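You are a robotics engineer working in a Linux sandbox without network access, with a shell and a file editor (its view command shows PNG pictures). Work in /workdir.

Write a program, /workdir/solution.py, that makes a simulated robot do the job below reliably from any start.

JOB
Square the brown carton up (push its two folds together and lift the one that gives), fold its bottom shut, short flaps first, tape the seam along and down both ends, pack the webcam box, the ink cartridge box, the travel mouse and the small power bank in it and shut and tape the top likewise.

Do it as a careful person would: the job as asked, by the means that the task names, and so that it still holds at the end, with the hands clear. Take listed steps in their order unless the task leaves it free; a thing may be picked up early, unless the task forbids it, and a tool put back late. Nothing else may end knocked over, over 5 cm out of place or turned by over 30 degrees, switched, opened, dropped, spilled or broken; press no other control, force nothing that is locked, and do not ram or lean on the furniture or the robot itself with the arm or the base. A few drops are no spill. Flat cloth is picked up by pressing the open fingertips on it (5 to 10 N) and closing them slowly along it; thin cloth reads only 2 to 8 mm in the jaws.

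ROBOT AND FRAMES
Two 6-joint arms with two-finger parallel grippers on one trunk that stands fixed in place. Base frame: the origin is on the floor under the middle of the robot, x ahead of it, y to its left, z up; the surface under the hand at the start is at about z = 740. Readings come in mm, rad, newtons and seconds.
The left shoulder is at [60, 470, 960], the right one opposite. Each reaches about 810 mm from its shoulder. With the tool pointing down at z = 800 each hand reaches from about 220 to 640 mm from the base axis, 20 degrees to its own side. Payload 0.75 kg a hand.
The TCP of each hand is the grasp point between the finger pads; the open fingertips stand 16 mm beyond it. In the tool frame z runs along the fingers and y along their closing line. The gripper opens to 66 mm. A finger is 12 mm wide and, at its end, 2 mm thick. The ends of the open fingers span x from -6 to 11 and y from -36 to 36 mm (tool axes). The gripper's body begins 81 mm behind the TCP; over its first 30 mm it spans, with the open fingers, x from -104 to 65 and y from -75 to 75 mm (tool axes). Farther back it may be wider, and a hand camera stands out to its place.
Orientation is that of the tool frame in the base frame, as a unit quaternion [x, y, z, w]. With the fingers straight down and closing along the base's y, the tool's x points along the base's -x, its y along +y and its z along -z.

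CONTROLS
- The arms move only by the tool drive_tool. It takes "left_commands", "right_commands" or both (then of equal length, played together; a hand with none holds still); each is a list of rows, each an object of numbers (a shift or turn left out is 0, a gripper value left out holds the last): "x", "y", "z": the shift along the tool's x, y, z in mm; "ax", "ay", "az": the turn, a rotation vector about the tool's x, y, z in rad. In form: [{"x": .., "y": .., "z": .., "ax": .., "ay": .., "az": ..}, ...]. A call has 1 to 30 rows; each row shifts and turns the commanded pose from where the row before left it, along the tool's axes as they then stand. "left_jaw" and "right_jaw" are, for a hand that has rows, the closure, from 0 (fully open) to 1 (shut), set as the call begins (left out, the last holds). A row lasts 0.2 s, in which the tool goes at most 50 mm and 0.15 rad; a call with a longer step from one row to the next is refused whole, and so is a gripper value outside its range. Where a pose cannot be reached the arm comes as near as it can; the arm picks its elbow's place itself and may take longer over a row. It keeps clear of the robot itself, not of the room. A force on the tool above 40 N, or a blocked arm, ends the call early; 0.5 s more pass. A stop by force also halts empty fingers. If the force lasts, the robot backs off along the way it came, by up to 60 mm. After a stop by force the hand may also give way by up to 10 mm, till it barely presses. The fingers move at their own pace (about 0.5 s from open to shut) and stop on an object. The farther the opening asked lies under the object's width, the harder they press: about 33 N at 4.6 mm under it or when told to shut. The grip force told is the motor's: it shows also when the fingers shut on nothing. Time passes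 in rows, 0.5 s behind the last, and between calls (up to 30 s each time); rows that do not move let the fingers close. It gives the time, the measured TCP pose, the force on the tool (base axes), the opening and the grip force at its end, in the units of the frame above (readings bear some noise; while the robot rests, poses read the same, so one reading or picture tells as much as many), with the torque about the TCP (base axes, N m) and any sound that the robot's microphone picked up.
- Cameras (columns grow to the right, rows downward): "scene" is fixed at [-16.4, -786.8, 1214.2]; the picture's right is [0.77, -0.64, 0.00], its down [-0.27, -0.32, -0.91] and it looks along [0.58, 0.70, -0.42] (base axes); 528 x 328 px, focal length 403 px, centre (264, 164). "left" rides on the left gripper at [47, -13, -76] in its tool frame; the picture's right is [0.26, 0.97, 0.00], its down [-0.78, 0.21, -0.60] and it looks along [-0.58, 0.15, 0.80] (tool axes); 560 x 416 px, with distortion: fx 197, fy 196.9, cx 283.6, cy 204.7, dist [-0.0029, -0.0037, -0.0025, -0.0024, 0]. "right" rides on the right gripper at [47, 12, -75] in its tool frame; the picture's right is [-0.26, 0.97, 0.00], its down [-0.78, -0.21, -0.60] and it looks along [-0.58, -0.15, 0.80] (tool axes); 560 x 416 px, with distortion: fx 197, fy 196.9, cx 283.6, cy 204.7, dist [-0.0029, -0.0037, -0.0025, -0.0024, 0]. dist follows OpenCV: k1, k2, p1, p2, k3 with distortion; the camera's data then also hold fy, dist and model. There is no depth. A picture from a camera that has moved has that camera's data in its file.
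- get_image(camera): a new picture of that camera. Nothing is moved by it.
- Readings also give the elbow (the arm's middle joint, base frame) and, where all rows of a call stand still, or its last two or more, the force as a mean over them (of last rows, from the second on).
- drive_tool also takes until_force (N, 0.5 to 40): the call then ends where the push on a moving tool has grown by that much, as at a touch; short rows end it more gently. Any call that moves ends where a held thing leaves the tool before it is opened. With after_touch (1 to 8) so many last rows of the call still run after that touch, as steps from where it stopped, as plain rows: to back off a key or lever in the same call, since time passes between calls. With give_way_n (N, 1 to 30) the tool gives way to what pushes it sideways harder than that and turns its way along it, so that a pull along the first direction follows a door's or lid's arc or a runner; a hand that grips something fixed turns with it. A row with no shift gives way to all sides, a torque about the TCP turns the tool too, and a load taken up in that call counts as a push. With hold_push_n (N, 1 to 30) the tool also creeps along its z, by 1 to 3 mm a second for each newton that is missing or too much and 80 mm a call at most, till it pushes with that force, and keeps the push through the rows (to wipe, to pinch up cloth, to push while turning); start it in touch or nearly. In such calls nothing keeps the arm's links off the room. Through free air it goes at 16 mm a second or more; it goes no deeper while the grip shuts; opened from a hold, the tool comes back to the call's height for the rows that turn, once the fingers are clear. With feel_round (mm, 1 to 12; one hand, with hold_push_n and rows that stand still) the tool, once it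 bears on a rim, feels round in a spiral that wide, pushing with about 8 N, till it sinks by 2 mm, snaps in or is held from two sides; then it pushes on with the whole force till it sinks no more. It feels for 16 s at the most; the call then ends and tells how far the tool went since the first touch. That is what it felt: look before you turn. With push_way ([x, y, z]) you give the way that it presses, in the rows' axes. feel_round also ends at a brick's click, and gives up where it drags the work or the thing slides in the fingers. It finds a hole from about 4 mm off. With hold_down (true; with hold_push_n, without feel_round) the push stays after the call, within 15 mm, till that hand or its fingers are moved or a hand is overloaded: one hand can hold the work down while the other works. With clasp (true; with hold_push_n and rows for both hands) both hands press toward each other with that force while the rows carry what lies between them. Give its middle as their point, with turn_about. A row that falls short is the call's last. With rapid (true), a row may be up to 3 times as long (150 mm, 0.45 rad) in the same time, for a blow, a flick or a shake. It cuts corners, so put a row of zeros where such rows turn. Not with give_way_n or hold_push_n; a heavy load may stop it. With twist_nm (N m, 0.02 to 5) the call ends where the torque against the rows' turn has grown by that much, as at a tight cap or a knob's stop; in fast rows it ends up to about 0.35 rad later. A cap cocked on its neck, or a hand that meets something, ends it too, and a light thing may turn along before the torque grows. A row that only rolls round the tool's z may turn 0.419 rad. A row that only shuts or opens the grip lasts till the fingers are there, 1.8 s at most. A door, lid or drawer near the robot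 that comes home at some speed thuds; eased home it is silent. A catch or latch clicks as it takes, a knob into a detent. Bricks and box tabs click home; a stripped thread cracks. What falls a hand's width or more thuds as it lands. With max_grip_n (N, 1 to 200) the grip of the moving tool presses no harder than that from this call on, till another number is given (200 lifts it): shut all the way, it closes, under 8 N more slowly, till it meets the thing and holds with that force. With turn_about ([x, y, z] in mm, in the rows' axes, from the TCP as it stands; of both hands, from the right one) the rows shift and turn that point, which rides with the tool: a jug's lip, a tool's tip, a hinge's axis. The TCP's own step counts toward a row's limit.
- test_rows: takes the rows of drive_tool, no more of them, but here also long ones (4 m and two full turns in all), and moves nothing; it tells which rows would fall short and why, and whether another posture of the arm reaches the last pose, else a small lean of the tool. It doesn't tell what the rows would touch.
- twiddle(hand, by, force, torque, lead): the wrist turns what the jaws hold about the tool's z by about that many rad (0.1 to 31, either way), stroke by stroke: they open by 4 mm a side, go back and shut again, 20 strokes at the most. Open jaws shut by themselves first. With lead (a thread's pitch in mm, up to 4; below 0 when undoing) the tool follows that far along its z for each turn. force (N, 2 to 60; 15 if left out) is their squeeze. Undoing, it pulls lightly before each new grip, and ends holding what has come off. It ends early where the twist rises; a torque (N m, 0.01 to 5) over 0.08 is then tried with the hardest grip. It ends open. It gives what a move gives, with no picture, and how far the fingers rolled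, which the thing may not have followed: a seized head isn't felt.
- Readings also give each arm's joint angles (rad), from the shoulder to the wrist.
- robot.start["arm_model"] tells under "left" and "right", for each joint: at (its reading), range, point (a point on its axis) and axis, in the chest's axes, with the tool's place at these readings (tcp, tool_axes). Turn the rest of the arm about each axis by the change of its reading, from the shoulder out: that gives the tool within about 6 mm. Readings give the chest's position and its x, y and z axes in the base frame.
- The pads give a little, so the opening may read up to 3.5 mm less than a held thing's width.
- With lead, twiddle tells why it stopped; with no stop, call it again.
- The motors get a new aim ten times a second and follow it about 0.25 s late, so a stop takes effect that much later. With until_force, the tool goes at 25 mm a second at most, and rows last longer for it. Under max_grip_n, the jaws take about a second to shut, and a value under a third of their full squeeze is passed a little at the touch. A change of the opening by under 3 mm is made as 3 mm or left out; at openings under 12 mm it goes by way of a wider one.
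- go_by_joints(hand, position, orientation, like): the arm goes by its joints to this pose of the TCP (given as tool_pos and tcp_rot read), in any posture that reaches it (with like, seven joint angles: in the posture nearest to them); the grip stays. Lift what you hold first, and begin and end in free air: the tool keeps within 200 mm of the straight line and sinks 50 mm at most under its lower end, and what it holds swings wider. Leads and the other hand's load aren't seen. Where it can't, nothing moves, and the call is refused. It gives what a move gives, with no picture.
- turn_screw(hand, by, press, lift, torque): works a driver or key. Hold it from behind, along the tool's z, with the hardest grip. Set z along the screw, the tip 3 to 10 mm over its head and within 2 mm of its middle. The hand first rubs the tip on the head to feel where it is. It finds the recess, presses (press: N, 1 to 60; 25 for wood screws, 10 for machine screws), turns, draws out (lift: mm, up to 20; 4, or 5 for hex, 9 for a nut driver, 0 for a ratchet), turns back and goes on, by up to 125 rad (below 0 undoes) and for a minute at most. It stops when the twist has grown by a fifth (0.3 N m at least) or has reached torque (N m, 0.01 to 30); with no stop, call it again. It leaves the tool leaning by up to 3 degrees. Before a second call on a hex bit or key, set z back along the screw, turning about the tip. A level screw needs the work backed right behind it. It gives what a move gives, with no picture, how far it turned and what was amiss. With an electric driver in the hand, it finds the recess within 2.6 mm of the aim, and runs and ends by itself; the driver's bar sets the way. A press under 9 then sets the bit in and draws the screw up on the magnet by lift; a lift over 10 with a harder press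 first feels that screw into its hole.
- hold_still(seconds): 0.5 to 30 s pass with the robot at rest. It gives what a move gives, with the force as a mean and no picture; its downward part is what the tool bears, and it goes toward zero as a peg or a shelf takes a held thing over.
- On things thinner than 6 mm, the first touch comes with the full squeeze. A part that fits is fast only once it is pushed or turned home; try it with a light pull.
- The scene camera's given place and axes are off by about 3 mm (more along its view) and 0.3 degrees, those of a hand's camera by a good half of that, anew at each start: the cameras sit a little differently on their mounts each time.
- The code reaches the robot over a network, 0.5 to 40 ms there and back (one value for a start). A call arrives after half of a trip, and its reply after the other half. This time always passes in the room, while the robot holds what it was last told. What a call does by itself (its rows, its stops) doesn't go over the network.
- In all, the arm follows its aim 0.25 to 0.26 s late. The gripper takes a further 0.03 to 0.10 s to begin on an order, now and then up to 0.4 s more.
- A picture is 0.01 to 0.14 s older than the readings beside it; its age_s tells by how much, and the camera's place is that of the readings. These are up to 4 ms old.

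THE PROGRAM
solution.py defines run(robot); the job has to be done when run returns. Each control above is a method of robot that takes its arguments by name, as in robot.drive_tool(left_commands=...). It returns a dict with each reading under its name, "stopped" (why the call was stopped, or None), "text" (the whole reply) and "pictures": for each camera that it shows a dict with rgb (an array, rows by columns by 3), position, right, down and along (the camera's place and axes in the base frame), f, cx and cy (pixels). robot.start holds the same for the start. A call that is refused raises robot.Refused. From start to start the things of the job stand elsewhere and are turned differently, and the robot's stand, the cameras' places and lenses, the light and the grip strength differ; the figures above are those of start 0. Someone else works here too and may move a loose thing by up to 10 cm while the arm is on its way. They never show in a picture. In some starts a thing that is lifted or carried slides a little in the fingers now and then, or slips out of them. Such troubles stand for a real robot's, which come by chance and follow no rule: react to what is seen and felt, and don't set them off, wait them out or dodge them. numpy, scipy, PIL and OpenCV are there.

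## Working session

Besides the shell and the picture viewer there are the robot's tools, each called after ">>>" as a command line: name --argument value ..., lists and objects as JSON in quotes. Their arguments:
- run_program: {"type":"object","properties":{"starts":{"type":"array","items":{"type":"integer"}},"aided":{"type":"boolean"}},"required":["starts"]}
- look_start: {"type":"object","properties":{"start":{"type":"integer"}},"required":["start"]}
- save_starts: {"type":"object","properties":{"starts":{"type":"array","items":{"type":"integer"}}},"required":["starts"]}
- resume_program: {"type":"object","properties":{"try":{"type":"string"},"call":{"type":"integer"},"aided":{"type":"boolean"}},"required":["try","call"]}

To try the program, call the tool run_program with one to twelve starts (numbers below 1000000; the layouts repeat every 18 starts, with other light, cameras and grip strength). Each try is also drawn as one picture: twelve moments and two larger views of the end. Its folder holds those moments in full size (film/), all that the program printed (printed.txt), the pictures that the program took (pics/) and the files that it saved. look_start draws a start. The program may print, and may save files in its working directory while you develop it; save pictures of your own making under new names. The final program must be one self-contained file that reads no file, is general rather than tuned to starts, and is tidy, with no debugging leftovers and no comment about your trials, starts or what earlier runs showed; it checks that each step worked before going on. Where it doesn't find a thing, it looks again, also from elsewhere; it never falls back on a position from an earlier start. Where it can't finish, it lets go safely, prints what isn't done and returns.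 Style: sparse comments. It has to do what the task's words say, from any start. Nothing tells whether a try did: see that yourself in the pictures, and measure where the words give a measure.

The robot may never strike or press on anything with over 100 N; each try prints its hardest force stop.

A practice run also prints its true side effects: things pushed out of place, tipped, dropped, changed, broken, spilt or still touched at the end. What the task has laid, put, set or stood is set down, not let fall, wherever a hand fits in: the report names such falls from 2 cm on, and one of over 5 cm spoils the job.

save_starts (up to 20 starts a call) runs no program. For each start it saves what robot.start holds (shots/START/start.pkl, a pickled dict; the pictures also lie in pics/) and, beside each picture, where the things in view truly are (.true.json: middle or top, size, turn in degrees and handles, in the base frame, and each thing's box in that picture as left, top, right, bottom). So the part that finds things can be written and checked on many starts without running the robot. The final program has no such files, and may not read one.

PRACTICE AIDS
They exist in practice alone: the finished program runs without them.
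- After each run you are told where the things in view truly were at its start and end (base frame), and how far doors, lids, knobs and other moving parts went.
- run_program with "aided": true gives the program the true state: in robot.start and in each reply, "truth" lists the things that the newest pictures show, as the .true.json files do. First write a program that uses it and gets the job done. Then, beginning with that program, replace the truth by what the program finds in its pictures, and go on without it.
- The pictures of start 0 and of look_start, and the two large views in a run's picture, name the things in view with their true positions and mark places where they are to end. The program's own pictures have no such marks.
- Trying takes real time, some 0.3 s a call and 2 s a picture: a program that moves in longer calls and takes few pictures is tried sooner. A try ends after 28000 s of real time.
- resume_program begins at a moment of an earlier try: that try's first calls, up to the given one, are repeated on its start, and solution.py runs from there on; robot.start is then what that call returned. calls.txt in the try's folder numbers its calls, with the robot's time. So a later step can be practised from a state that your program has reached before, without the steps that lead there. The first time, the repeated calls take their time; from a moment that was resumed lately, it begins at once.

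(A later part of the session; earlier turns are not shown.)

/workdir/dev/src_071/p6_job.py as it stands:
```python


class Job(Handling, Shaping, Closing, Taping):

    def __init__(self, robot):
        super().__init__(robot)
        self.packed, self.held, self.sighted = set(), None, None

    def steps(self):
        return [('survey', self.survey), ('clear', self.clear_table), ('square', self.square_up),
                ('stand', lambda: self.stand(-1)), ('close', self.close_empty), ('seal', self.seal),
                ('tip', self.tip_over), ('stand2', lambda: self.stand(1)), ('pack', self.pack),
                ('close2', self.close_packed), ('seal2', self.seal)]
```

```bash
cd /workdir; sed -n 1,420p src/p5_steps.py
```

```text
# ---------------------------------------------------------------- the steps

SURVEY = ((300, 400, 1120, -45, 45, 0), (330, 470, 1100, 0, 14, 0), (300, 190, 1100, -5, 24, 0),
          (400, 260, 1100, -20, 8, 75), (420, 150, 1050, -40, 20, 0), (420, 200, 1070, -55, 22, -75),
          (480, 380, 1080, -90, 35, 0), (330, 300, 1100, -15, 8, 0), (400, 260, 1020, -35, 48, 0))
CAMERAS = HANDS + ('scene',)
ASIDE = {'left': (vec(330, 400, 1050), tool(-15, 10)), 'right': (vec(400, -400, 1080), tool(20))}


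class Workplace:
    """Knows where things are and looks for them."""

    def __init__(self, robot):
        self.body = Body(robot)
        self.left, self.right = self.body.arms.values()
        self.plan = Plan()
        self.carton = self.sighted = self.station = self.bare = self.wooden = self.backdrop = None
        self.gun = self.gun_home = self.held = self.carried = None
        self.items, self.packed, self.doubts = {}, set(), []
        self.leans = cycle((33, 28, 38, 30, 36))

    def survey(self):
        views = self.body.look('scene')
        for x, y, z, azimuth, lean, roll in SURVEY:
            self.body.travel(left=(vec(x, y, z), tool(azimuth, lean, roll)), left_jaw=0, right_jaw=0,
                             right=(vec(x, -y - 50, z), tool(-azimuth, lean, -roll)))
            views += self.body.look(*HANDS)
        views += self.body.look('scene')
        points = calibrate(self.body, views)
        self.backdrop = points[(points[:, 0] > 540) & (points[:, 2] > TABLE + 60)]
        self.take_stock(views)
        return True

    def take_stock(self, views):
        balance(self.body, views)
        front, left, self.bare = map_table(views, self.plan)
        self.wooden = (self.plan.points[..., 0] > front) & (self.plan.points[..., 1] < left)
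        self.station = vec(max(375, front + 100), -30, TABLE)
        self.items = {item.name: find_item(views, [(item, 1)], self.plan, self.wooden) for item in ITEMS}
        self.carton, self.gun = find_flat_carton(views), find_gun(views, self.plan)
        if any(thing is None for thing in [self.carton, self.gun, *self.items.values()]):
            raise Setback('not all things are found')
        for item in self.items.values():
            self.bare |= self.wooden & (np.linalg.norm(self.plan.points - item.pose[0], axis=2) < 80)

    def travel(self, **ways):
        self.body.obstacles = [self.carton.block()]
        self.body.travel(**ways)

    def watch(self, *hands):
        """Takes hands back to where they see the carton, and gives all cameras' views."""
        self.travel(**{hand: self.body.arms[hand].gaze(self.carton.pose[0], 430, 35) for hand in hands},
                    **{hand + '_jaw': 0 for hand in hands})
        return self.body.look(*CAMERAS)

    def locate(self, views, *guesses, shift=35, turn=14):
        """Takes the guess at the carton's state that the views bear out best."""
        for widening in (1, 3):
            found = [guess.fitted(views, widening * shift, widening * turn) for guess in guesses or [self.carton]]
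            carton, quality = max(found, key=lambda result: result[0].evidence(views))
            if quality > 0.27:
                self.carton = carton
                return carton
        raise Setback('the carton is not as expected')

    def see_shear(self, views, shears):
        for _ in range(2):
            self.locate(views, max((self.carton.sheared(shear) for shear in shears), key=lambda guess: support(
                views, guess.shape(), guess.pose, np.outer(range(-30, 31, 6), np.r_[guess.pose[1][:, 0], 0, 0, 0]),
                5)[0].max()), shift=30, turn=8)
            shears = [shear for shear in self.carton.shear + np.arange(-9, 10, 3) if shear > 1]
        return self.carton.shear

    def see_flaps(self, views, indices, angles=range(-10, 131, 7)):
        self.locate(views)
        self.carton = self.carton.with_flaps_seen(views, indices, angles)
        self.locate(views, shift=6, turn=3)
        return min(self.carton.upper[index] for index in indices)

    def at_station(self, taped):
        """While it is being packed, the carton stands nearer to the left arm."""
        packing = taped and len(self.packed) < len(self.items)
        return Carton.standing(self.station + (10 if packing else -30) * EY, -28, taped)

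    def clasp(self, spot, yaw, angle=0, gap=0, force=0, height=0, lift=0):
        """Fingertips on the long walls of the carton, which is tipped to the right by the angle."""
        away = toward(yaw - 90)
        normal, up = cos(angle) * away - sin(angle) * EZ, sin(angle) * away + cos(angle) * EZ
        height = height or self.carton.pose[0][2] - TABLE + 24
        point = spot + (76.5 - 1.5 * min(angle, 60)) * away + height * up + lift * EZ
        left, right = point - (153 + gap) * normal - 8 * up, point + gap * normal
        lean = np.interp(angle, (0, 45, 68, 86), (55, 78, 78, 56))
        skew = np.clip((self.left.stretch(on(left, tool(yaw - 90, 45))) - 562) / 2.2, 0, 40)
        fingers = tool(yaw - 90 + skew, 45)[:, 2]
        return {'left': self.left.bearing(on(left, frame(fingers, np.cross(away, fingers))), force * normal, left),
                'right': self.right.bearing(on(right, tool(min(90, 120 + yaw), lean), FRONT_OF_TIP), -force * normal, right)}

    def through(self, *stages, **options):
        self.body.go(**{hand: [stage[hand] for stage in stages] for hand in HANDS}, **options)

    def slide(self, spot, yaw):
        """Clasps the standing carton and slides it to a place, where it stays clasped."""
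        start = self.carton
        self.travel(**self.clasp(start.spot, start.yaw, gap=50, lift=80), left_jaw=0, right_jaw=1)
        self.through(self.clasp(start.spot, start.yaw, gap=14), rest=1)
        self.body.settle(*HANDS)
        self.through(self.clasp(start.spot, start.yaw, force=6), step=8, rest=1)
        self.through(*(self.clasp(start.spot + share * (spot - start.spot), start.yaw + share * (yaw - start.yaw), force=6)
                       for share in (0.5, 1)), step=12, rest=1)

    def recentre(self, within=20):
        """Brings the standing carton back to where both arms reach it well."""
        goal = self.at_station(bool(self.carton.lower[0]))
        for _ in range(2):
            start = self.carton
            shift, turn = goal.spot - start.spot, goal.yaw - start.yaw
            if norm(shift) < within and abs(turn) < within / 3.5:
                break
            self.slide(goal.spot + 5 * unit(shift), goal.yaw)
            self.through(self.clasp(goal.spot, goal.yaw, gap=14), self.clasp(goal.spot, goal.yaw, gap=50, lift=80), step=15)
            self.carton = replace(start, pose=goal.pose)
            self.locate(self.watch(*HANDS))
            within *= 1.4

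    def see_item(self, name, views, reach):
        item = self.items[name]
        fits = [(lying, weight, *fit(views, lying.shape(), item.pose, sliding(20, 15)))
                for lying, weight in item.attitudes()]
        lying, _, pose, quality = max(fits, key=lambda found: found[1] * found[3])
        near = (np.linalg.norm(self.plan.points - item.pose[0], axis=2) < reach) & (self.bare | self.wooden)
        seen = replace(lying, pose=pose) if quality > 0.5 else find_item(views, item.attitudes(), self.plan, near, 0.42)
        if seen is None and item.colour == 'white':
            seen = find_outline(views, item, self.plan, near)
        self.items[name] = seen or item
        return seen

    def search_item(self, name):
        """Looks for an item from above, then from other sides and farther afield."""
        spot, views = self.items[name].pose[0], []
        for distance, lean, swing, reach in ((280, 12, 0, 140), (330, 15, -45, 180), (420, 25, 0, 450)):
            self.travel(left=self.left.gaze(spot, distance, lean, self.left.radial(spot) + swing), left_jaw=0)
            views += self.body.look('left')
            if self.see_item(name, views, reach):
                return self.items[name]
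        raise Setback(f'the {name} is not found')


class Handling(Workplace):
    """Moves the things that are to be packed."""

    PACKING_PITCH = 25

    def blocks_but(self, name):
        return [item.block() for item in self.items.values() if item.name != name]

    def raised(self, pose):
        return moved(pose, 115 * EZ - 25 * toward(self.left.radial(pose[0])))

    def grip_merit(self, item, pose, carton=None):
        points = placed(HAND_POINTS, pose)
        return min(self.left.ease(pose), self.left.ease(self.raised(pose)), 4 * room(points, self.blocks_but(item.name)),
                   2 * (room(points, [(carton or self.carton).block()]) - 5), 40)

    def best_grip(self, item, pitches=(10, 0, 25, 38), carton=None):
        grips = [item.grip(pitch, turn) for pitch in pitches for turn in (0, 180)]
        return max(((self.grip_merit(item, grip, carton), grip) for grip in grips), key=lambda option: option[0])

    def is_parked(self, item, margin=0):
        """Out of the way of the work on the carton, and where it can be taken for packing."""
        outline = placed(corners(*((-size / 2, size / 2) for size in item.size)), item.pose)
        limit = np.interp(np.abs(outline[:, 0] - self.station[0]), (100, 150, 190), (235, 170, 90))
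        standing = self.at_station(True)
        standing = replace(standing, pose=moved(standing.pose, 20 * EY))
        return ((outline[:, 1] > limit + margin).all()
                and self.best_grip(item, [self.PACKING_PITCH], standing)[0] > 3 + margin)

    def parking_for(self, item):
        """Free places for the item, the handiest first."""
        bare = cv2.distanceTransform(self.bare.astype(np.uint8), cv2.DIST_L2, 5) * self.plan.CELL
        spots = self.plan.points[::4, ::4][bare[::4, ::4] > item.size[1] / 2 + 4]
        spots = spots[(spots[:, 1] > 120) & (np.linalg.norm(spots - self.left.shoulder, axis=1) < 700)]
        on_white = spots[:, 1] > self.plan.y[self.wooden.any(axis=0)][-1]
        costs = np.linalg.norm(spots - vec(430, 270, TABLE), axis=1) + 250 * on_white * (item.colour == 'white')
        for spot in spots[np.argsort(costs)]:
            for yaw in (-90, -65, -40, -115, 0):
                parked = replace(item, pose=(spot, rot(EZ, yaw)))
                ends = placed(corners((-1, -0.5, 0, 0.5, 1), (-1, 0, 1), (0,)) * item.size / 2, parked.pose)
                cells = np.round((ends[:, :2] - (self.plan.x[0], self.plan.y[0])) / self.plan.CELL).astype(int)
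                if ((cells < bare.shape).all() and bare[cells[:, 0], cells[:, 1]].min() > 6
                        and room(ends + 10 * EZ, self.blocks_but(item.name)) > 42 and self.is_parked(parked, 13)):
                    yield parked

    def draw_nearer(self, item):
        """Slides an item toward the left arm under a fingertip."""
        way = toward(self.left.radial(item.pose[0]) + 180)
        top = item.pose[0] + item.size[2] * EZ - 0.25 * item.size[1] * way * (not item.rounded)
        hand = 'left' if self.left.ease(self.left.touching(top)) > -12 else 'right'
        arm, length = self.body.arms[hand], np.clip(norm((top - self.left.shoulder)[:2]) - 560, 40, 110)
        if hand == 'right':
            self.travel(left=ASIDE['left'])
        self.travel(**{hand: arm.touching(top + 50 * EZ), hand + '_jaw': 1})
        self.body.go(rest=1, **{hand: arm.touching(top + 15 * EZ)})
        self.body.settle(hand)
        self.body.go(step=10, rest=1, **{hand: [arm.touching(top - 11 * EZ + share * length * way) for share in (0, 0.5, 1)]})
        self.body.lift(70, hand)
        self.items[item.name] = replace(item, pose=moved(item.pose, 0.8 * length * way))
        if hand == 'right':
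            self.watch('right')

    def lay_flat(self, item):
        """Nudges over an item that stands on its narrow edge."""
        way = item.pose[1][:, 1] * np.sign(item.pose[1][:, 1] @ (item.pose[0] - self.left.shoulder))
        top = item.pose[0] + (item.size[2] - 12) * EZ
        self.travel(left=self.left.touching(top - 38 * way + 70 * EZ), left_jaw=1)
        self.body.go(left=self.left.touching(top - 38 * way), step=15, rest=1)
        self.body.settle('left')
        self.body.go(left=self.left.touching(top + 18 * way), step=8, rest=2)
        self.body.lift(70, 'left')
        self.items[item.name] = replace(item.rolled(), pose=moved(item.pose, 34 * way))

    def pick(self, name, pitches=(10, 0, 25, 38)):
        """Takes an item up. While it is carried, its name and its pose in the hand are known."""
        body = self.body
        for attempt in range(7):
            item = self.search_item(name)
            merit, grip = self.best_grip(item, pitches)
            if item.size[2] > 1.6 * item.size[1]:
                self.lay_flat(item)
                continue
            if self.left.ease(grip) < 0:
                self.draw_nearer(item)
                continue
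            self.travel(left=self.raised(grip))
            above = moved(grip, (item.bite + 24) * EZ)
            body.go(left=above, step=20, rest=1)
            body.settle('left', within=1.5)
            if self.still_there(item, body.look('left'), max(0.36, 0.55 - 0.08 * attempt)):
                body.go(left=grip, step=14, rest=1)
                body.grip('left', 0, 20)
                if abs(body.opening('left') - item.size[1]) < 7:
                    position, rotation = joined(inverse(body.pose('left')), item.pose)
                    self.carried = name, (position * (1, 0, 1), rotation)
                    body.load['left'] = placed(item.shape()[0].points, self.carried[1])
                    body.go(left=[above, self.raised(grip)], step=22)
                    return
                body.grip('left', 66)
            body.go(left=[above, self.raised(grip)], step=22)
        raise Setback(f'the {name} could not be gripped')

    def still_there(self, item, views, sure):
        pose, quality = fit(views, item.shape(), item.pose, sliding(12, 8))
        return quality > sure and abs((pose[0] - item.pose[0]) @ item.pose[1][:, 1]) < 7

    def check_held(self):
        name, held = self.carried
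        if self.body.opening('left') < self.items[name].size[1] - 12:
            self.release(66)
            raise Setback(f'the {name} has slipped out')

    def release(self, width):
        self.body.grip('left', width, 20)
        self.body.load['left'], self.carried = np.zeros((0, 3)), None

    def put_down(self):
        body, (name, held) = self.body, self.carried
        for parked in self.parking_for(self.items[name]):
            poses = [joined((parked.pose[0], parked.pose[1] @ rot(EZ, turn)), inverse(held)) for turn in (0, 180)]
            pose = max(poses, key=lambda pose: self.grip_merit(parked, pose))
            if self.grip_merit(parked, pose) > 0:
                break
        else:
            parked, pose = self.items[name], joined(self.items[name].pose, inverse(held))
        self.check_held()
        self.travel(left=self.raised(pose))
        self.items[name] = parked
        self.check_held()
        body.go(left=[moved(pose, 60 * EZ), moved(pose, 25 * EZ)], step=20, rest=1)
        body.settle('left')
        body.go(left=moved(pose, -4 * EZ), step=10, rest=1)
        self.release(66)
        body.go(left=[moved(pose, 55 * EZ), self.raised(pose)], step=22)

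    def park(self, name):
        self.pick(name)
        self.put_down()

    def clear_table(self):
        self.watch('right')
        for _ in range(2 * len(self.items)):
            astray = [item for item in self.items.values() if not self.is_parked(item)]
            if not astray:
                return True
            item = max(astray, key=lambda item: self.best_grip(item)[0] + item.pose[0][1] / 50)
            self.park(item.name)
            self.search_item(item.name)
        raise Setback('the things are still in the way')

    def stow(self, name, x, tilt, floor):
        """Sets an item down in the carton, across it, with the hand tilted away from the nearer end."""
        body = self.body
        self.locate(self.watch('left'))
        self.recentre(28)
        carton = self.carton
        if self.best_grip(self.search_item(name), [self.PACKING_PITCH])[0] < 0:
            self.park(name)
        self.pick(name, [self.PACKING_PITCH])
        held, (along, across, _) = self.carried[1], carton.pose[1].T

        def pose(x, y, z, tilt):
            return carton.rim(x, y, z), rot(across, -tilt) @ tool(carton.yaw - 90, self.PACKING_PITCH)

        self.travel(left=pose(0, 150, 190, 10))
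        body.go(left=[pose(0, -10, 175, 10), pose(0, -15, 135, 10)], step=25, rest=1)
        self.check_held()
        down = pose(x, -30, floor - 98 - (tool(0, self.PACKING_PITCH) @ held[0])[2] + 20 * sin(tilt), tilt)
        above = moved(down, (carton.rim(0, 0, 40)[2] - down[0][2]) * (EZ - 0.5 * sin(tilt) * along))
        body.go(left=above, step=15, rest=1)
        body.settle('left')
        body.go(left=down, step=10, rest=1)
        self.check_held()
        self.release(min(66, self.items[name].size[1] + 8))
        body.go(left=[above, pose(0, -15, 150, 10)], step=20)

    def is_packed(self, name):
        """Looks into the carton for the item's colour."""
        self.travel(left=self.left.gaze(self.carton.rim(0, 0, -10), 330, 14), left_jaw=0)
        view, = self.body.look('left')
        inside = self.carton.rim(0, 0, -45) + corners(range(-100, 101, 4), range(-68, 69, 4), (0,)) @ self.carton.pose[1].T
        return 16 * view.read(coloured(view.shades(), self.items[name].colour), inside[None]).sum() > 250

    def pack(self):
        ink, webcam, mouse, bank = self.items
        for name, x, tilt, base in ((ink, -16, 0, None), (webcam, 48, 14, None), (mouse, 48, 14, webcam),
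                                    (bank, -12, 0, ink)):
            if name not in self.packed:
                self.stow(name, x, tilt, self.items[base].size[2] if base else 0)
                if not self.is_packed(name):
                    raise Setback(f'the {name} is not seen in the carton')
                self.packed.add(name)
        return True


class Shaping(Workplace):
    """Opens the carton up and turns it about."""

    OVERBEND = 128

    def drag(self, goal):
        """Slides the flat carton along under the fingertips."""
        for attempt in range(6):
            start, turn = self.carton.spot, wrap(-90 - self.carton.yaw)
            if norm(goal - start) < 20 + 4 * attempt and abs(turn) < 4 + 1.5 * attempt:
                return
            turn += np.clip(turn, -4, 4)
            spots, shift = {'left': -85, 'right': 115}, goal - start
            if self.left.ease(self.left.touching(start - 85 * toward(self.carton.yaw))) < 0:
                spots, shift, turn = {'right': 0}, shift * max(0.4, 1 - 60 / norm(shift)), 0

            def poses(share, height):
                along = toward(self.carton.yaw + share ** 2 * turn)
                return {hand: self.body.arms[hand].touching(start + share * shift + x * along + height * EZ)
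                        for hand, x in spots.items()}

            if 'left' not in spots:
                self.travel(left=ASIDE['left'])
            self.travel(**poses(0, 70), **{hand + '_jaw': 1 for hand in spots})
            self.body.go(step=15, rest=1, **poses(0, -4))
            self.body.go(step=15, rest=1, **{hand: [poses(share, -4)[hand] for share in (0.3, 0.55, 0.8, 1)]
                                             for hand in spots})
            self.body.go(**poses(1, 70))
            self.carton = Carton.lying(start + shift, self.carton.yaw + turn, 2)
            self.locate(self.watch(*HANDS), shift=45, turn=16)
        raise Setback('the flat carton does not slide to its place')

    def stop_finger(self, lean, depth=8):
        along = toward(self.carton.yaw)
        return on(self.carton.spot - 122 * along - depth * EZ, tool(self.carton.yaw, lean, -90))

    def pop(self, lean):
        """Pushes the folds together, harder each time, and lifts the right one till it gives."""
        body, flat = self.body, self.carton

        def finger(overlap, height):
            return on(flat.spot + (268 - overlap) * toward(flat.yaw) + height * EZ, tool(flat.yaw + 190, lean),
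                      BACK_OF_TIP)

        self.travel(left=moved(self.stop_finger(30), 75 * EZ), right=finger(-12, 65), left_jaw=1, right_jaw=1)
        body.settle(*HANDS)
        body.go(left=self.stop_finger(30), right=finger(-12, -4), step=15, rest=1)
        for overlap in (26, 34, 42, 52):
            body.go(right=[finger(overlap - 8, 0), finger(overlap - 3, 18), finger(overlap, 33)], step=8, rest=3)
            views = body.look(*CAMERAS)
            self.carton = max((flat.sheared(shear) for shear in range(2, 40, 3)), key=lambda c: c.evidence(views, 3))
            if self.carton.shear > 7:
                return True
            body.go(right=[finger(-5, 30), finger(-10, -4)], step=15)
        body.lift(70, *HANDS)
        self.carton = flat
        return False

    def raise_walls(self):
        """Leads the fold up its arc, then bends the walls past square so that they spring back to it."""
        body, yaw = self.body, self.carton.yaw
        along = toward(yaw)

        def finger(angle, push, down=0):
            wall = cos(angle) * along + sin(angle) * EZ
            point = self.carton.spot + 110 * along + 3 * EZ + (150 - down) * wall
            return on(point - push * unit(220 * along + 150 * wall), tool(yaw + 190, 33), FRONT_OF_TIP)

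        def presser(angle, height):
            point = self.carton.spot + (30 + 150 * cos(angle)) * along + (6 + 150 * sin(angle) + height) * EZ
            return on(point, tool(yaw, 25, -90))

        for angle, push, lean in ((20, 28, 30), (35, 26, 33), (50, 24, 38), (65, 22, 44), (78, 20, 48), (90, 18, 50)):
            if angle > self.carton.shear:
                body.go(left=self.stop_finger(lean, 6), right=finger(angle, push), step=8, rest=1)
        body.go(right=finger(92, 12, 10), step=8, rest=1)
```

```bash
cd /workdir; cat src/p6_job.py; cat dev/m9.py; cat dev/off.py; cat dev/l.sh dev/s.sh
```

```text
class Job(Handling, Shaping, Closing, Taping):
    """Each step looks first and acts only if its work is not done; it returns True once it sees that it is."""

    TRIES = 7

    def steps(self):
        return [('finding the things', self.survey),
                ('clearing room for the carton', self.clear_table),
                ('squaring the carton up', self.square_up),
                ('standing it bottom up', lambda: self.stand_up(False)),
                ('shutting and taping its bottom', self.shut),
                ('laying it on its side', self.lay_down),
                ('standing it on its bottom', lambda: self.stand_up(True)),
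                ('packing it', self.pack),
                ('shutting and taping its top', self.shut),
                ('putting the tape gun back', self.tidy_gun)]

    def shut(self):
        if self.carton.shut and self.is_taped():
            return True
        self.see_upper_end()
        self.close()
        self.seal()

    def withdraw(self, hand):
        pose = self.body.pose(hand)
        back, height = -30 * pose[1][:, 2], 1020 - pose[0][2]
        if hand == 'right' and self.held:
            x, y, z = self.roller()
            back = 30 * np.sign(x) * self.carton.pose[1][:, 0] * (z < 5 and abs(y) < 110)
            height = 90 - z
        if height > 10:
            inward = 0.3 * height * toward(self.body.arms[hand].radial(pose[0]) + 180)
            self.body.go(step=20, rest=1, **{hand: [moved(pose, back), moved(pose, back + 0.7 * height * EZ),
                                                    moved(pose, back + height * EZ + inward)]})
        self.body.travel(**{hand: ASIDE[hand]})

    def back_off(self):
        """Gets the hands clear, and lays down what they hold."""
        body = self.body
        if self.held and body.opening('right') < 10:
            self.held, body.load['right'] = None, np.zeros((0, 3))
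        if not self.carried and 1.5 < body.opening('left') < 10:
            body.grip('left', 40)
        if not self.held and body.opening('right') > 1.5:
            body.grip('right', 66)
        for hand in 2 * (HANDS[::-1] if self.held else HANDS):
            with suppress(Setback):
                self.withdraw(hand)
        if self.carried:
            self.put_down()
        if self.held:
            self.return_gun()

    def recover(self, trouble):
        print('Setback:', trouble)
        for _ in range(3):
            with suppress(Exception):
                return self.back_off()

    def complete(self, step):
        for _ in range(self.TRIES):
            try:
                if step():
                    return True
            except Exception as trouble:
                self.recover(trouble)
        return False

    def run(self):
        steps = self.steps()
        while steps and self.complete(steps[0][1]):
            del steps[0]
        if steps:
            self.recover('no further try is left')
        print('Not done: ' + ', '.join(name for name, _ in steps) if steps else 'The job is done.')


def run(robot):
    Job(robot).run()
exec(open('/workdir/dev/off.py').read())
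# all item sightings of a run set: does the attitude come out right?
import collections
n=0
for f in sorted(glob.glob('/workdir/runs/%s/data.pkl'%sys.argv[1])):
    run=f.split('/')[-2];d=loads(open(f,'rb').read());b=mkbody(d);b.gains=d['gains']
    F=sorted(glob.glob(os.path.dirname(f)+'/pics/*.png'),key=lambda f:int(os.path.basename(f).split('_')[0]))
    for s,ff in zip(d['shots'][::-1],F[::-1]): s['file']=ff
    S={s['n']:s for s in d['shots']};st=loads(zlib.decompress(base64.b64decode(open(os.path.dirname(f)+'/ck_clear.txt').read())))
    j=Job.__new__(Job);j.__dict__.update(st['job']);j.plan=Plan();j.body=b;o=[]
    for m in d['marks']:
        if m['what']=='item' and m['item'].name[:3] in('ink','sma') and m['reach']==140:
            v=mkview(b,S[m['n']]);it=m['item'];j.items[it.name]=it;t=v.T.get(it.name)
            q=[fit([v],x.shape(),it.pose,sliding(20,15))[1] for x,_ in it.attitudes()]
            r=j.see_item(it.name,[v],140)
            o.append('%s %.0f/%.0f%s'%(it.name[0],100*q[0],100*q[1],'' if r and t and r.size==it.size and norm((r.pose[0]-t['centre'])[:2])<10 else ' **%d %s %s %s'%(m['n'],r and r.size,r and t and (r.pose[0]-t['centre'])[:2].round(),t and t['tilt'])))
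    print(run[-2:],', '.join(o))
import glob,pickle,sys,time,os
for f in sorted(glob.glob('/workdir/src/p[0-9]*.py')): exec(compile(open(f).read(),f,'exec'))
exec(compile(open('/workdir/src/dev.py').read(),'dev.py','exec'))
log=print
class FakeRobot:
    def __init__(s,start): s.start=start
def mkbody(d):
    b=Body(FakeRobot(d['start']))
    for a,(o,m) in zip(b.arms.values(),d['cal']): a.offsets,a.mount=o,m
    b.scene_mount=d['cal'][2]
    return b
def mkview(b,s):
    b.reply=s['reply'];p=dict(s['pic']);p['rgb']=cv2.imdecode(p['rgb'],1) if 'rgb' in p else cv2.imread(s['file'])[...,::-1].copy();v=View(b,s['camera'],p);v.T=s['T'];v.n=s['n'];v.n0=s.get('n0');v.tag=s['tag'];return v
def load(run,lo=0,hi=9999,tag=None):
    f=glob.glob('/workdir/runs/%s/data.pkl'%run)[0];d=loads(open(f,'rb').read());b=mkbody(d);b.dir=os.path.dirname(f);b.marks=d.get('marks');b.gains=d.get('gains',b.gains)
    F=sorted(glob.glob(b.dir+'/pics/*.png'),key=lambda f:int(os.path.basename(f).split('_')[0]))
    for s,f in zip(d['shots'][::-1],F[::-1]): s['file']=f
    return b,[mkview(b,s) for s in d['shots'] if lo<=s['n']<=hi and tag in(None,s['tag'])],d['T']
def tile(ims,cols,out='/workdir/v/a.png',scale=1):
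    if scale!=1: ims=[cv2.resize(i,None,fx=scale,fy=scale,interpolation=cv2.INTER_AREA if scale<1 else cv2.INTER_CUBIC) for i in ims]
    h=max(i.shape[0] for i in ims); w=max(i.shape[1] for i in ims)
    M=np.zeros((h*((len(ims)+cols-1)//cols),w*min(cols,len(ims)),3),np.uint8)
    for k,i in enumerate(ims): M[k//cols*h:k//cols*h+i.shape[0],k%cols*w:k%cols*w+i.shape[1]]=i
    cv2.imwrite(out,M[...,::-1])
def line(im,v,P,col=(255,255,0),closed=True,S=1):
    p=v.project(np.asarray(P,float))
    if (p>-9000).all(): cv2.polylines(im,[(((p+.5)*S-.5)*16).round().astype(np.int32)],closed,col,1,cv2.LINE_AA,4)
def drawbox(im,v,t,col=(255,255,0),S=1):
    h=vec(*t['size'])/2;R=rot(EZ,t['yaw']);c=vec(*t['centre'])
    for z in(-1,1): line(im,v,c+vec((-1,-1,z),(1,-1,z),(1,1,z),(-1,1,z))*h@R.T,col,S=S)

def overlay(v,lumps,pose,col=(255,255,0),im=None,screens=()):
    im=v.rgb.copy() if im is None else im
    for p in v.project(trace(v,lumps,pose,screens)[0]).round().astype(int): im[p[1],p[0]]=col
    return im
def label(im,t): im=im.copy();cv2.putText(im,str(t),(4,14),0,.5,(255,255,0),1,cv2.LINE_AA);return im
def marks(run,what):
    b,V,T=load(run)
    for m in b.marks:
        if m['what'] in what.split():
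            W=[v for v in V if m['n0']<v.n<=m['n']]
            if W: yield b,m,W,W[-1].T
def true_item(T,item):
    t=T.get(item.name)
    return t and replace(item,pose=(vec(*t['centre'][:2],740),rot(EZ,t['yaw']+90*(t['size'][0]<t['size'][1]))))
#!/bin/bash
# l.sh RUN [from-step]
for f in /workdir/runs/$1*/log.txt; do echo "#### $f"; awk -v s="$2" 's==""||f||$0~"^== "s" "{f=1;print}' $f | grep -v '^  File\|^    [~^]\|^    [a-z]\|^ *[~^]*$' | sed 's/ cpu [0-9.]*//; s/ tilt 0//; s/ lo \[0, 0, 0, 0\]//; s/  */ /g; s/, /,/g' | awk '/^ err/{printf " %s",$0;next}{printf "\n%s",$0}' | cut -c1-210; echo; done
#!/bin/bash
for f in /workdir/runs/$1*/log.txt; do echo "#### $(basename $(dirname $f))"; grep -E '^==|SETBACK|BAD|!!|FAILED|DONE|GAVE|^end|Error|packed|tape |hang ' $f | sed 's/ cpu [0-9.]*//; s/ tilt 0//; s/ lo \[.*//; s/  */ /g; s/, /,/g; s/ clock [0-9.]*//; s/ real [0-9]*//' | awk '/^==/{printf " [%s %s]",$2,$4;next}{printf "\n%s",substr($0,1,170)}'; echo; done
```

```bash
cd /workdir; export OMP_NUM_THREADS=1 OPENBLAS_NUM_THREADS=1; dev/l.sh 082_start56 pack | grep -v '^ b ' | head -70; cat dev/pics.py; python dev/pics.py '082_start56' 2 1 512 514 516 518
```

```text
#### /workdir/runs/082_start56/log.txt

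== pack call 432 clock 583.4 real 996
 436 586s locate q 0.50 [376.7 -24.2 792.4] yaw -31.4 sh 90 up [0,0,0,0] lo [90,90,90,90]  err [ 0.7 -1.3] 0.3
 438 589s item ink ca 140 ([429.0,349.0],-90) ('err',[-1.0,1.0],1,0)
 440 591s item ink ca 140 ([429.0,349.0],-91) ('err',[-1.0,1.0],0,0)
 445 597s still True q 0.77 [-1.3 1. ]
 458 623s packed ink ca True ([-16.0,-20.0,26.0],0)
 462 625s locate q 0.48 [377.7 -24.2 792.4] yaw -32.2 sh 90 up [0,0,0,0] lo [90,90,90,90]  err [ 1.8 -1.2] -0.5
 464 629s item webcam 140 ([523.0,355.0],-89) ('err',[-0.0,1.0],0,0)
 466 630s item webcam 140 ([523.0,355.0],-89) ('err',[-0.0,1.0],0,0)
 470 636s still True q 0.76 [-0.4 1.1]
 482 661s packed webcam True ([50.0,-25.0,30.0],0)
 486 663s locate q 0.47 [378. -24.8 792.4] yaw -32.1 sh 90 up [0,0,0,0] lo [90,90,90,90]  err [ 1.6 -1.3] -0.5
 488 666s item travel 140 ([331.0,351.0],-88) ('err',[-2.0,2.0],2,0)
 490 668s item travel 140 ([331.0,351.0],-88) ('err',[-2.0,2.0],2,0)
 494 673s still True q 0.83 [-2.3 1.8]
 506 697s packed travel True ([56.0,-23.0,72.0],0)
 510 699s locate q 0.48 [377.9 -25.7 792.4] yaw -32.3 sh 90 up [0,0,0,0] lo [90,90,90,90]  err [ 1.5 -2.2] -0.6
 512 703s item small 140 None [578.0,295.0,762.0]
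 514 706s item small 180 None [578.0,295.0,762.0]
 516 710s item small 450 ([831.0,226.0],90) ('err',[253.0,-69.0],71,90)
 518 719s item small 140 None [578.0,295.0,762.0]
 520 722s item small 180 None [578.0,295.0,762.0]
 522 726s item small 450 None [578.0,295.0,762.0]
 522 726s SETBACK the small power bank is not found @ pack:1200 stow:1169 park:1148 pick:1092 search_item:1023
 534 743s locate q 0.48 [378.6 -25.7 792.4] yaw -31.8 sh 90 up [0,0,0,0] lo [90,90,90,90]  err [ 2.2 -2.2] -0.1
 536 748s item small 140 None [578.0,295.0,762.0]
 538 751s item small 180 None [578.0,295.0,762.0]
 540 755s item small 450 None [578.0,295.0,762.0]
 540 755s SETBACK the small power bank is not found @ pack:1200 stow:1168 search_item:1023
 552 770s locate q 0.46 [378.8 -25.9 792.4] yaw -32.5 sh 90 up [0,0,0,0] lo [90,90,90,90]  err [ 2.4 -2.4] -0.8
 554 775s item small 140 None [578.0,295.0,762.0]
 556 778s item small 180 None [578.0,295.0,762.0]
 558 782s item small 450 None [578.0,295.0,762.0]
 558 782s SETBACK the small power bank is not found @ pack:1200 stow:1168 search_item:1023
 570 798s locate q 0.47 [372.1 -21.9 792.4] yaw -31.9 sh 90 up [0,0,0,0] lo [90,90,90,90]  err [-4.3 1.6] -0.3
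 572 802s item small 140 None [578.0,295.0,762.0]
 574 806s item small 180 None [578.0,295.0,762.0]
 576 810s item small 450 None [578.0,295.0,762.0]
 576 810s SETBACK the small power bank is not found @ pack:1200 stow:1168 search_item:1023
end call 579 clock 809.8 real 1267

exec(open('/workdir/dev/off.py').read())
"pics.py RUN cols scale n n n..."
N=[]
for a in sys.argv[4:]: N+=list(range(int(a.split('-')[0]),int(a.split('-')[-1])+1))
b,V,T=load(sys.argv[1],min(N),max(N))
tile([label(v.rgb,v.n) for v in V if v.n in N],int(sys.argv[2]),scale=float(sys.argv[3]))
```

View /workdir/v/a.png

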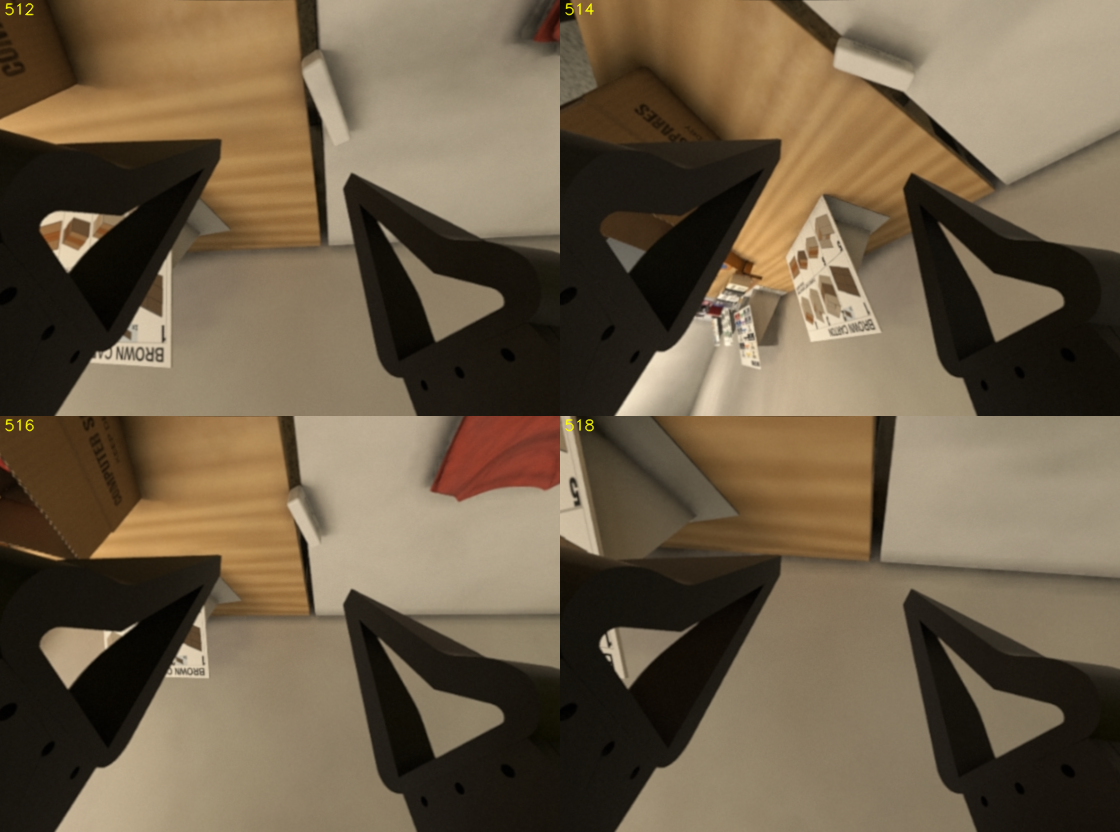

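```bash
cd /workdir; export OMP_NUM_THREADS=1 OPENBLAS_NUM_THREADS=1; dev/l.sh 082_start56 clear | grep -v '^ b ' | head -24; dev/l.sh 082_start68 close2 | grep -v '^ b ' | head -50
```

```text
#### /workdir/runs/082_start56/log.txt

== clear call 29 clock 29.7 real 268
 35 65s item ink ca 140 ([309.0,-4.0],73) ('err',[-1.0,2.0],1,0)
 40 71s still True q 0.80 [-1. 1.5]
 51 96s item ink ca 140 ([429.0,349.0],-91) ('err',[-1.0,1.0],0,0)
 53 99s item webcam 140 ([544.0,77.0],120) ('err',[-1.0,3.0],2,0)
 58 104s still True q 0.74 [-1.2 2.5]
 70 129s item webcam 140 ([524.0,351.0],-90) ('err',[0.0,0.0],0,0)
 72 132s item travel 140 ([411.0,91.0],156) ('err',[-1.0,2.0],0,0)
 77 138s still True q 0.77 [-1. 2.2]
 88 161s item travel 140 ([331.0,351.0],-88) ('err',[-2.0,2.0],2,0)
 90 164s item small 140 ([631.0,208.0],37) ('err',[-1.0,3.0],0,0)
 97 174s item small 140 ([563.0,238.0],36) ('err',[-0.0,1.0],-1,0)
 102 180s still True q 0.73 [-0.2 1.5]
 !! 105 187.9 stopped in row 6 (left hand): the held thing left the tool; the commanded pose is now the []
 105 188s SETBACK stopped in row 6 (left hand): the held thing left the tool; the commanded pose i @ clear_table:1158 park:1148 pick:1108
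== square call 124 clock 210.9 real 466
 128 215s shear q 0.56 [ 459.1 -181.4 746.3] yaw -105.3 sh 2 up [0,0,0,0]  err [-0.3 0.9] 0.2 sh 2 [0. 0. 0. 0.]
 136 228s locate q 0.56 [ 395.5 -103.3 746.3] yaw -89.7 sh 2 up [0,0,0,0]  err [0.3 0.2] 0.1
 154 252s shear q 0.46 [408.2 -3.5 816.5] yaw -91.5 sh 76 up [0,0,0,0]
 BAD err [ 1.9 13.1 -2. ] -1.4 true [406.4 -16.6 818.5] yaw -90.1 sh 88 up [0,0,0,0]
 166 274s shear q 0.55 [408.7 -54.3 817.1] yaw -92.5 sh 78 up [0,0,0,0]
 BAD err [ 0.1 10. -1.5] 0.2 true [408.7 -64.3 818.5] yaw -92.7 sh 85 up [0,0,0,0]
#### /workdir/runs/082_start68/log.txt

== close2 call 585 clock 803.7 real 1254
 589 806s flaps q 0.44 [377. -20.1 792.4] yaw -31.7 sh 90 up [0,0,2,-3] lo [90,90,90,90]  err [ 4.5 -0.9] 0.3 sh 88 [-0. -0. 1. 0.]
 589 806s flaps q 0.45 [377.3 -20.6 792.4] yaw -31.9 sh 90 up [-1,-1,2,-3] lo [90,90,90,90]  err [ 4.8 -1.5] 0.1 sh 88 [-0. -0. 1. 0.]
 599 824s locate q 0.44 [361.9 -56.1 792.4] yaw -27.5 sh 90 up [-1,-1,2,-3] lo [90,90,90,90]  err [ 4.6 -1.7] 0.2
 635 848s SETBACK a flap is caught @ shut:1831 close:1514 close_packed:1487 fold_short_flaps:1431 bend:1419
 648 867s flaps q 0.36 [356.1 -57.6 792.4] yaw -28.7 sh 90 up [-1,-1,2,-3] lo [90,90,90,90]  err [ 5.2 -1.9] -0.3 sh 88 [65. 55. -1. 0.]
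 648 867s flaps q 0.45 [355.8 -57.1 792.4] yaw -28.6 sh 90 up [60,134,2,-3] lo [90,90,90,90]
 BAD err [ 4.9 -1.3 -2.4] -0.1 true [350.9 -55.8 794.8] yaw -28.4 tilt 2 sh 88 up [65,55,-1,0] lo [90,90,88,88]
 !! 651 875.8 stopped in row 3 (right hand): the force on the tool passed its limit at 45 N (the reading []
 651 876s SETBACK stopped in row 3 (right hand): the force on the tool passed its limit at 45 N (t @ shut:1831 close:1514 close_packed:1487 fold_short_flaps:1431 bend:1405 settle:311
 664 894s flaps q 0.45 [355.5 -57.6 792.4] yaw -29.0 sh 90 up [60,134,1,-3] lo [90,90,90,90]  err [ 4.9 -1.5] 0.0 sh 88 [65. 56. -1. 0.]
 664 894s flaps q 0.46 [355.3 -57.6 792.4] yaw -28.9 sh 90 up [62,118,1,-3] lo [90,90,90,90]
 BAD err [ 4.7 -1.5 -2.2] 0.2 true [350.6 -56.1 794.6] yaw -29.1 tilt 2 sh 88 up [65,56,-1,0] lo [90,90,88,88]
 !! 695 917.3 stopped in row 6 (right hand): the force on the tool passed its limit at 51 N (the reading []
 695 917s SETBACK stopped in row 6 (right hand): the force on the tool passed its limit at 51 N (t @ shut:1831 close:1514 close_packed:1487 fold_short_flaps:1431 bend:1425
end call 698 clock 917.3 real 1429
```

```bash
cd /workdir; sed -n 420,640p src/p5_steps.py
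```

```text
        body.go(right=finger(92, 12, 10), step=8, rest=1)
        aside = self.carton.spot - 180 * along
        body.go(left=[on(aside + 40 * EZ, tool(yaw, 45, -90)), on(aside - 20 * along + 200 * EZ, tool(yaw, 30, -90))])
        if self.see_shear(body.look(*CAMERAS), range(2, 100, 7)) < 60:
            raise Setback('the walls have not risen')
        body.go(left=[presser(92, 30), presser(94, -26)], step=14, rest=1)
        body.go(right=finger(87, -60, -40), step=15)
        top, angle, short = body.pose('left')[0][2], 94, 20
        while short > 2 and angle < 140:
            angle += min(12, 0.7 * short + 1)
            body.go(left=presser(angle, -24 + 0.35 * (angle - 105)), step=10, rest=2)
            short = self.OVERBEND - 90 - np.degrees(np.arccos(min(1, 1 - (top - body.pose('left')[0][2]) / 150)))
        body.wait(1.5)
        body.go(left=[presser(angle, -14) for angle in (120, 105, 90)], step=7, rest=1)
        body.go(left=presser(90, 70))

    def square_up(self):
        views = self.watch(*HANDS)
        if self.carton.shear < 5 and self.carton.fitted(views, 30, 8)[1] < 0.33:
            self.carton = find_flat_carton(views) or self.carton
        if self.see_shear(views, range(2, 115, 7)) > 70:
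            return True
        if self.carton.shear < 12:
            self.carton = self.carton.sheared(2)
            self.drag(vec(max(380, self.station[0] - 10), -20, TABLE))
        if self.carton.shear >= 12 or self.pop(next(self.leans)):
            self.raise_walls()

    def reorient(self, move, goal):
        """Makes the move unless the carton is seen upright or lying as the goal is."""
        self.locate(self.watch(*HANDS), self.carton, *self.doubts, shift=45, turn=16)
        self.doubts = []
        if self.carton.upright == goal.upright:
            return True
        self.doubts = [goal]
        move(goal)
        self.carton, self.doubts = goal, [self.carton]

    def stand_up(self, taped):
        return self.reorient(self.lift_by_flap, self.at_station(taped))

    def lay_down(self):
        return self.reorient(self.tip_over, Carton.lying(self.station + vec(15, -113, 0), 0, lower=(90,) * 4))

    def lift_by_flap(self, standing):
        """Pinches the topmost flap at one end of the lying carton and sets the carton on its other end."""
        body, lying = self.body, self.carton
        along, outward = lying.pose[1][:, 0], (1 if standing.lower[0] else -1) * lying.pose[1][:, 2]
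        hinge = lying.pose[0] + 77 * sin(lying.shear) * EZ + 75 * cos(lying.shear) * along + 50.5 * outward
        foot = standing.pose[0][2] - TABLE

        def pinch(bend, lean, back=0):
            flap = cos(bend) * outward + sin(bend) * EZ
            fingers = sin(lean) * along - cos(lean) * flap
            return hinge + 50 * flap - back * fingers, frame(fingers, np.cross(along, fingers))

        def carried(share, lift=25, back=0):
            turn = rot(EZ, share ** 1.3 * wrap(standing.yaw - 4 - lying.yaw)) @ rot(np.cross(outward, EZ), 90 * share)
            centre = lying.pose[0] + share * (standing.pose[0] - foot / 7 * EX - lying.pose[0]) - 30 * sin(180 * share) * EX
            centre[2] = TABLE + 77 * cos(90 * share) + foot * sin(90 * share) + lift
            position, rotation = pinch(20 - 18 * share, 22 + 10 * share, back)
            return centre + turn @ (position - lying.pose[0]), turn @ rotation

        self.travel(left=pinch(20, 22, 70), left_jaw=0)
        body.settle('left')
        body.go(left=pinch(20, 22), step=18, rest=1)
        body.grip('left', 0)
        body.go(left=[carried(share) for share in (0.15, 0.3, 0.45, 0.6, 0.8, 1)], step=22, rest=2)
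        body.settle('left', within=6)
        body.go(left=carried(1, -2), step=8, rest=1)
        body.grip('left', 40)
        body.go(left=carried(1, 0, 90), step=20)

    def tip_over(self, lying):
        """Squeezes the standing carton between the hands and lays it on its long wall."""
        body, goal = self.body, lying.spot + 113 * EY

        def poses(angle, **details):
            return self.clasp(goal, 0, angle, **details)

        self.slide(goal, 0)
        for angle in (15, 30, 45, 60):
            self.through(poses(angle - 7, force=6), poses(angle, force=6), step=12, rest=1)
        self.through(poses(66, force=2), dict(poses(72), left=poses(70, gap=40)['left']), step=15)
        body.go(right=[poses(angle, height=height)['right'] for angle, height in ((80, 160), (86, 195))], step=15)
        body.go(right=moved(poses(86, height=215)['right'], 120 * EZ))


class Closing(Workplace):
    """Folds the flaps at the upper end."""

    STIFFNESS = 0.1, 0.24

    def finger(self, hand, flap, along, angle, out, off=3):
        """Shut fingers on the outer face of a flap."""
        carton, side = self.carton, self.body.arms[hand].side
        if flap > 1:
            rotation = tool(carton.yaw + (-65 if side > 0 else 85), 36, -90 * side)
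        else:
            tilt = rot(carton.pose[1][:, 1], -side * np.interp(angle, (80, 165), ((24, 10)[flap], 2)))
            pitch = np.interp(angle - out / 8, (-15, 60), ((12, 36)[flap], 15 if flap and along < 0 else 12))
            rotation = tilt @ tool(carton.yaw - 90 * side, pitch)
        return on(carton.on_flap(flap, angle, out, along, off), rotation)

    def pushing(self, hand, flap, along, angle, out, force):
        pose = self.finger(hand, flap, along, angle, out)
        return self.body.arms[hand].bearing(pose, force * self.carton.flap_way(flap, angle + 90), placed(vec(*TIP), pose))

    def above(self, hand, flap, along):
        return self.finger(hand, flap, along, min(self.carton.upper[flap], 40) / 2, 118, 36)

    def miss(self, hand, flap, along, angle, out):
        """The way from the fingertip to its place on the flap."""
        return self.carton.on_flap(flap, angle, out, along, 3) - placed(vec(*TIP), self.body.pose(hand))

    def bend(self, **jobs):
        """Folds flaps, each job being a flap, a place along it and an angle. Flaps folded less than flat end pressed.

        The fingers keep in step and at first slide toward the hinges, so that they press the carton down
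        rather than push it away."""
        body, rest = self.body, self.carton.upper
        body.go(rest=1, **{hand: [self.above(hand, flap, along), self.finger(hand, flap, along, rest[flap], 65, 16)]
                           for hand, (flap, along, _) in jobs.items()})
        body.settle(*jobs)
        trim = dict.fromkeys(jobs, np.zeros(3))
        for turn in (3, 12, 22, 33, 46, 60, 75, 90, 110, 130, 145, 165):
            aims = {hand: (flap, along, min(rest[flap] + turn, last), np.interp(turn, (3, 60), (63, 52)) - 4 * (flap < 2))
                    for hand, (flap, along, last) in jobs.items()}
            for _ in range(3):
                body.go(step=12, rest=1, **{
                    hand: moved(self.pushing(hand, *aim, 1 + self.STIFFNESS[aim[0] > 1] * min(aim[2] - rest[aim[0]], 45)),
                                trim[hand]) for hand, aim in aims.items()})
                misses = {hand: self.miss(hand, *aim) for hand, aim in aims.items()}
                trim = {hand: capped(trim[hand] + 0.7 * misses[hand], 28) for hand in jobs}
                if max(map(norm, misses.values())) < 7:
                    break
            if max(map(norm, misses.values())) > 19:
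                raise Setback('a flap is caught')
            if all(aims[hand][2] == jobs[hand][2] for hand in jobs):
                break
        pressing = {hand: moved(self.pushing(hand, flap, along, last + 13, 50, 18), trim[hand] * (1, 1, 0))
                    for hand, (flap, along, last) in jobs.items() if last <= 90}
        if pressing:
            body.go(step=12, rest=1, **pressing)

    def fold_short_flaps(self, hold_far):
        """Bends them in well past flat, since they spring back. The far one may be held down instead."""
        jobs = {'left': (0, -14, 153), 'right': (1, -21, 90) if hold_far else (1, 14, 153)}
        self.travel(left_jaw=1, right_jaw=1, **{hand: self.above(hand, *jobs[hand][:2]) for hand in HANDS})
        self.bend(**jobs)
        self.body.wait(4)
        self.body.go(step=20, **{hand: [self.finger(hand, *jobs[hand][:2], *stage) for stage in ((130, 47), (80, 47), (15, 115))]
                                 for hand in HANDS[:2 - hold_far]})
        self.carton = replace(self.carton, upper=(90, 90) + self.carton.upper[2:])

    def fold_long_flaps(self, **places):
        self.bend(**{hand: (2 + HANDS.index(hand), x, 78) for hand, x in places.items()})
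        for hand in places:
            self.carton = self.carton.folded(2 + HANDS.index(hand), 88)

    def let_rise(self, hand, x):
        flap = 2 + HANDS.index(hand)
        self.body.go(**{hand: [self.finger(hand, flap, x, 45, 55, 10), self.finger(hand, flap, x, 10, 95, 0)]})
        self.carton = self.carton.folded(flap, 47)

    def straddling(self, angle, off):
        return on(self.carton.on_flap(2, angle, 42, -50, off), tool(self.carton.yaw - 10, 35), (9, 33, 16))

    def straddle(self, x):
        """While the right hand keeps its flap down, the left one comes to hold both."""
        body = self.body
        self.let_rise('left', x)
        body.go(left=self.straddling(30, 75), left_jaw=0, rest=1)
        self.carton = replace(self.carton, shear=90)
        self.see_flaps(body.look(*CAMERAS), [2, 3], range(0, 95, 7))
        if self.carton.upper[3] < 62 or self.carton.upper[2] < 20:
            raise Setback('the long flaps have not folded')
        body.settle('left')
        body.go(left=[self.straddling(35, 25), self.straddling(65, 0), self.straddling(90, -22)], step=15, rest=1)
        body.go(right=self.finger('right', 3, 50, 90, 40, 80))
        self.carton = replace(self.carton, upper=(90, 90, 88, 88))
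        height = (body.pose('left')[0] - self.straddling(90, 0)[0])[2]
        if self.see_flaps(self.watch('right'), [3], range(20, 95, 7)) < 62 or height > 16:
            raise Setback('the long flaps are not held down')

    def close_empty(self):
        for _ in range(2 * (max(self.carton.upper[2:]) < 25)):
            self.fold_short_flaps(False)
            self.see_upper_end()
            if min(self.carton.upper[:2]) > 84:
                break
        if min(self.carton.upper[:2]) < 70 and max(self.carton.upper[2:]) < 25:
            raise Setback('the short flaps do not stay down')
        self.recentre()
        self.travel(left=self.above('left', 2, 0), right=self.above('right', 3, 0), left_jaw=1, right_jaw=1)
        lead = self.carton.upper[2] - self.carton.upper[3]
        for hands in [HANDS] if abs(lead) < 25 else zip(HANDS if lead > 0 else HANDS[::-1]):
            self.fold_long_flaps(**dict.fromkeys(hands, 0))
        self.let_rise('right', 0)
        self.fold_long_flaps(right=55)
        self.straddle(0)

    def close_packed(self):
        """The far short flap has no room to be bent in, so it is held down till a long flap lies on it."""
        if self.carton.upper[2] < 25:
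            self.fold_short_flaps(True)
        else:
            self.travel(left=self.above('left', 2, -20), right=self.above('right', 3, 55), left_jaw=1, right_jaw=1)
        self.fold_long_flaps(left=-20)
        self.body.lift(105, 'right')
        self.body.go(right=self.above('right', 3, 55), rest=1)
        if self.see_flaps(self.body.look(*CAMERAS), [2], range(0, 95, 7)) < 62:
            raise Setback('a long flap is caught on the short ones')
        self.fold_long_flaps(right=55)
        self.straddle(-20)

    def see_upper_end(self):
        views = self.watch(*HANDS)
        if not self.carton.lower[0]:
            self.see_shear(views, range(78, 109, 6))
        self.see_flaps(views, [2, 3])
```

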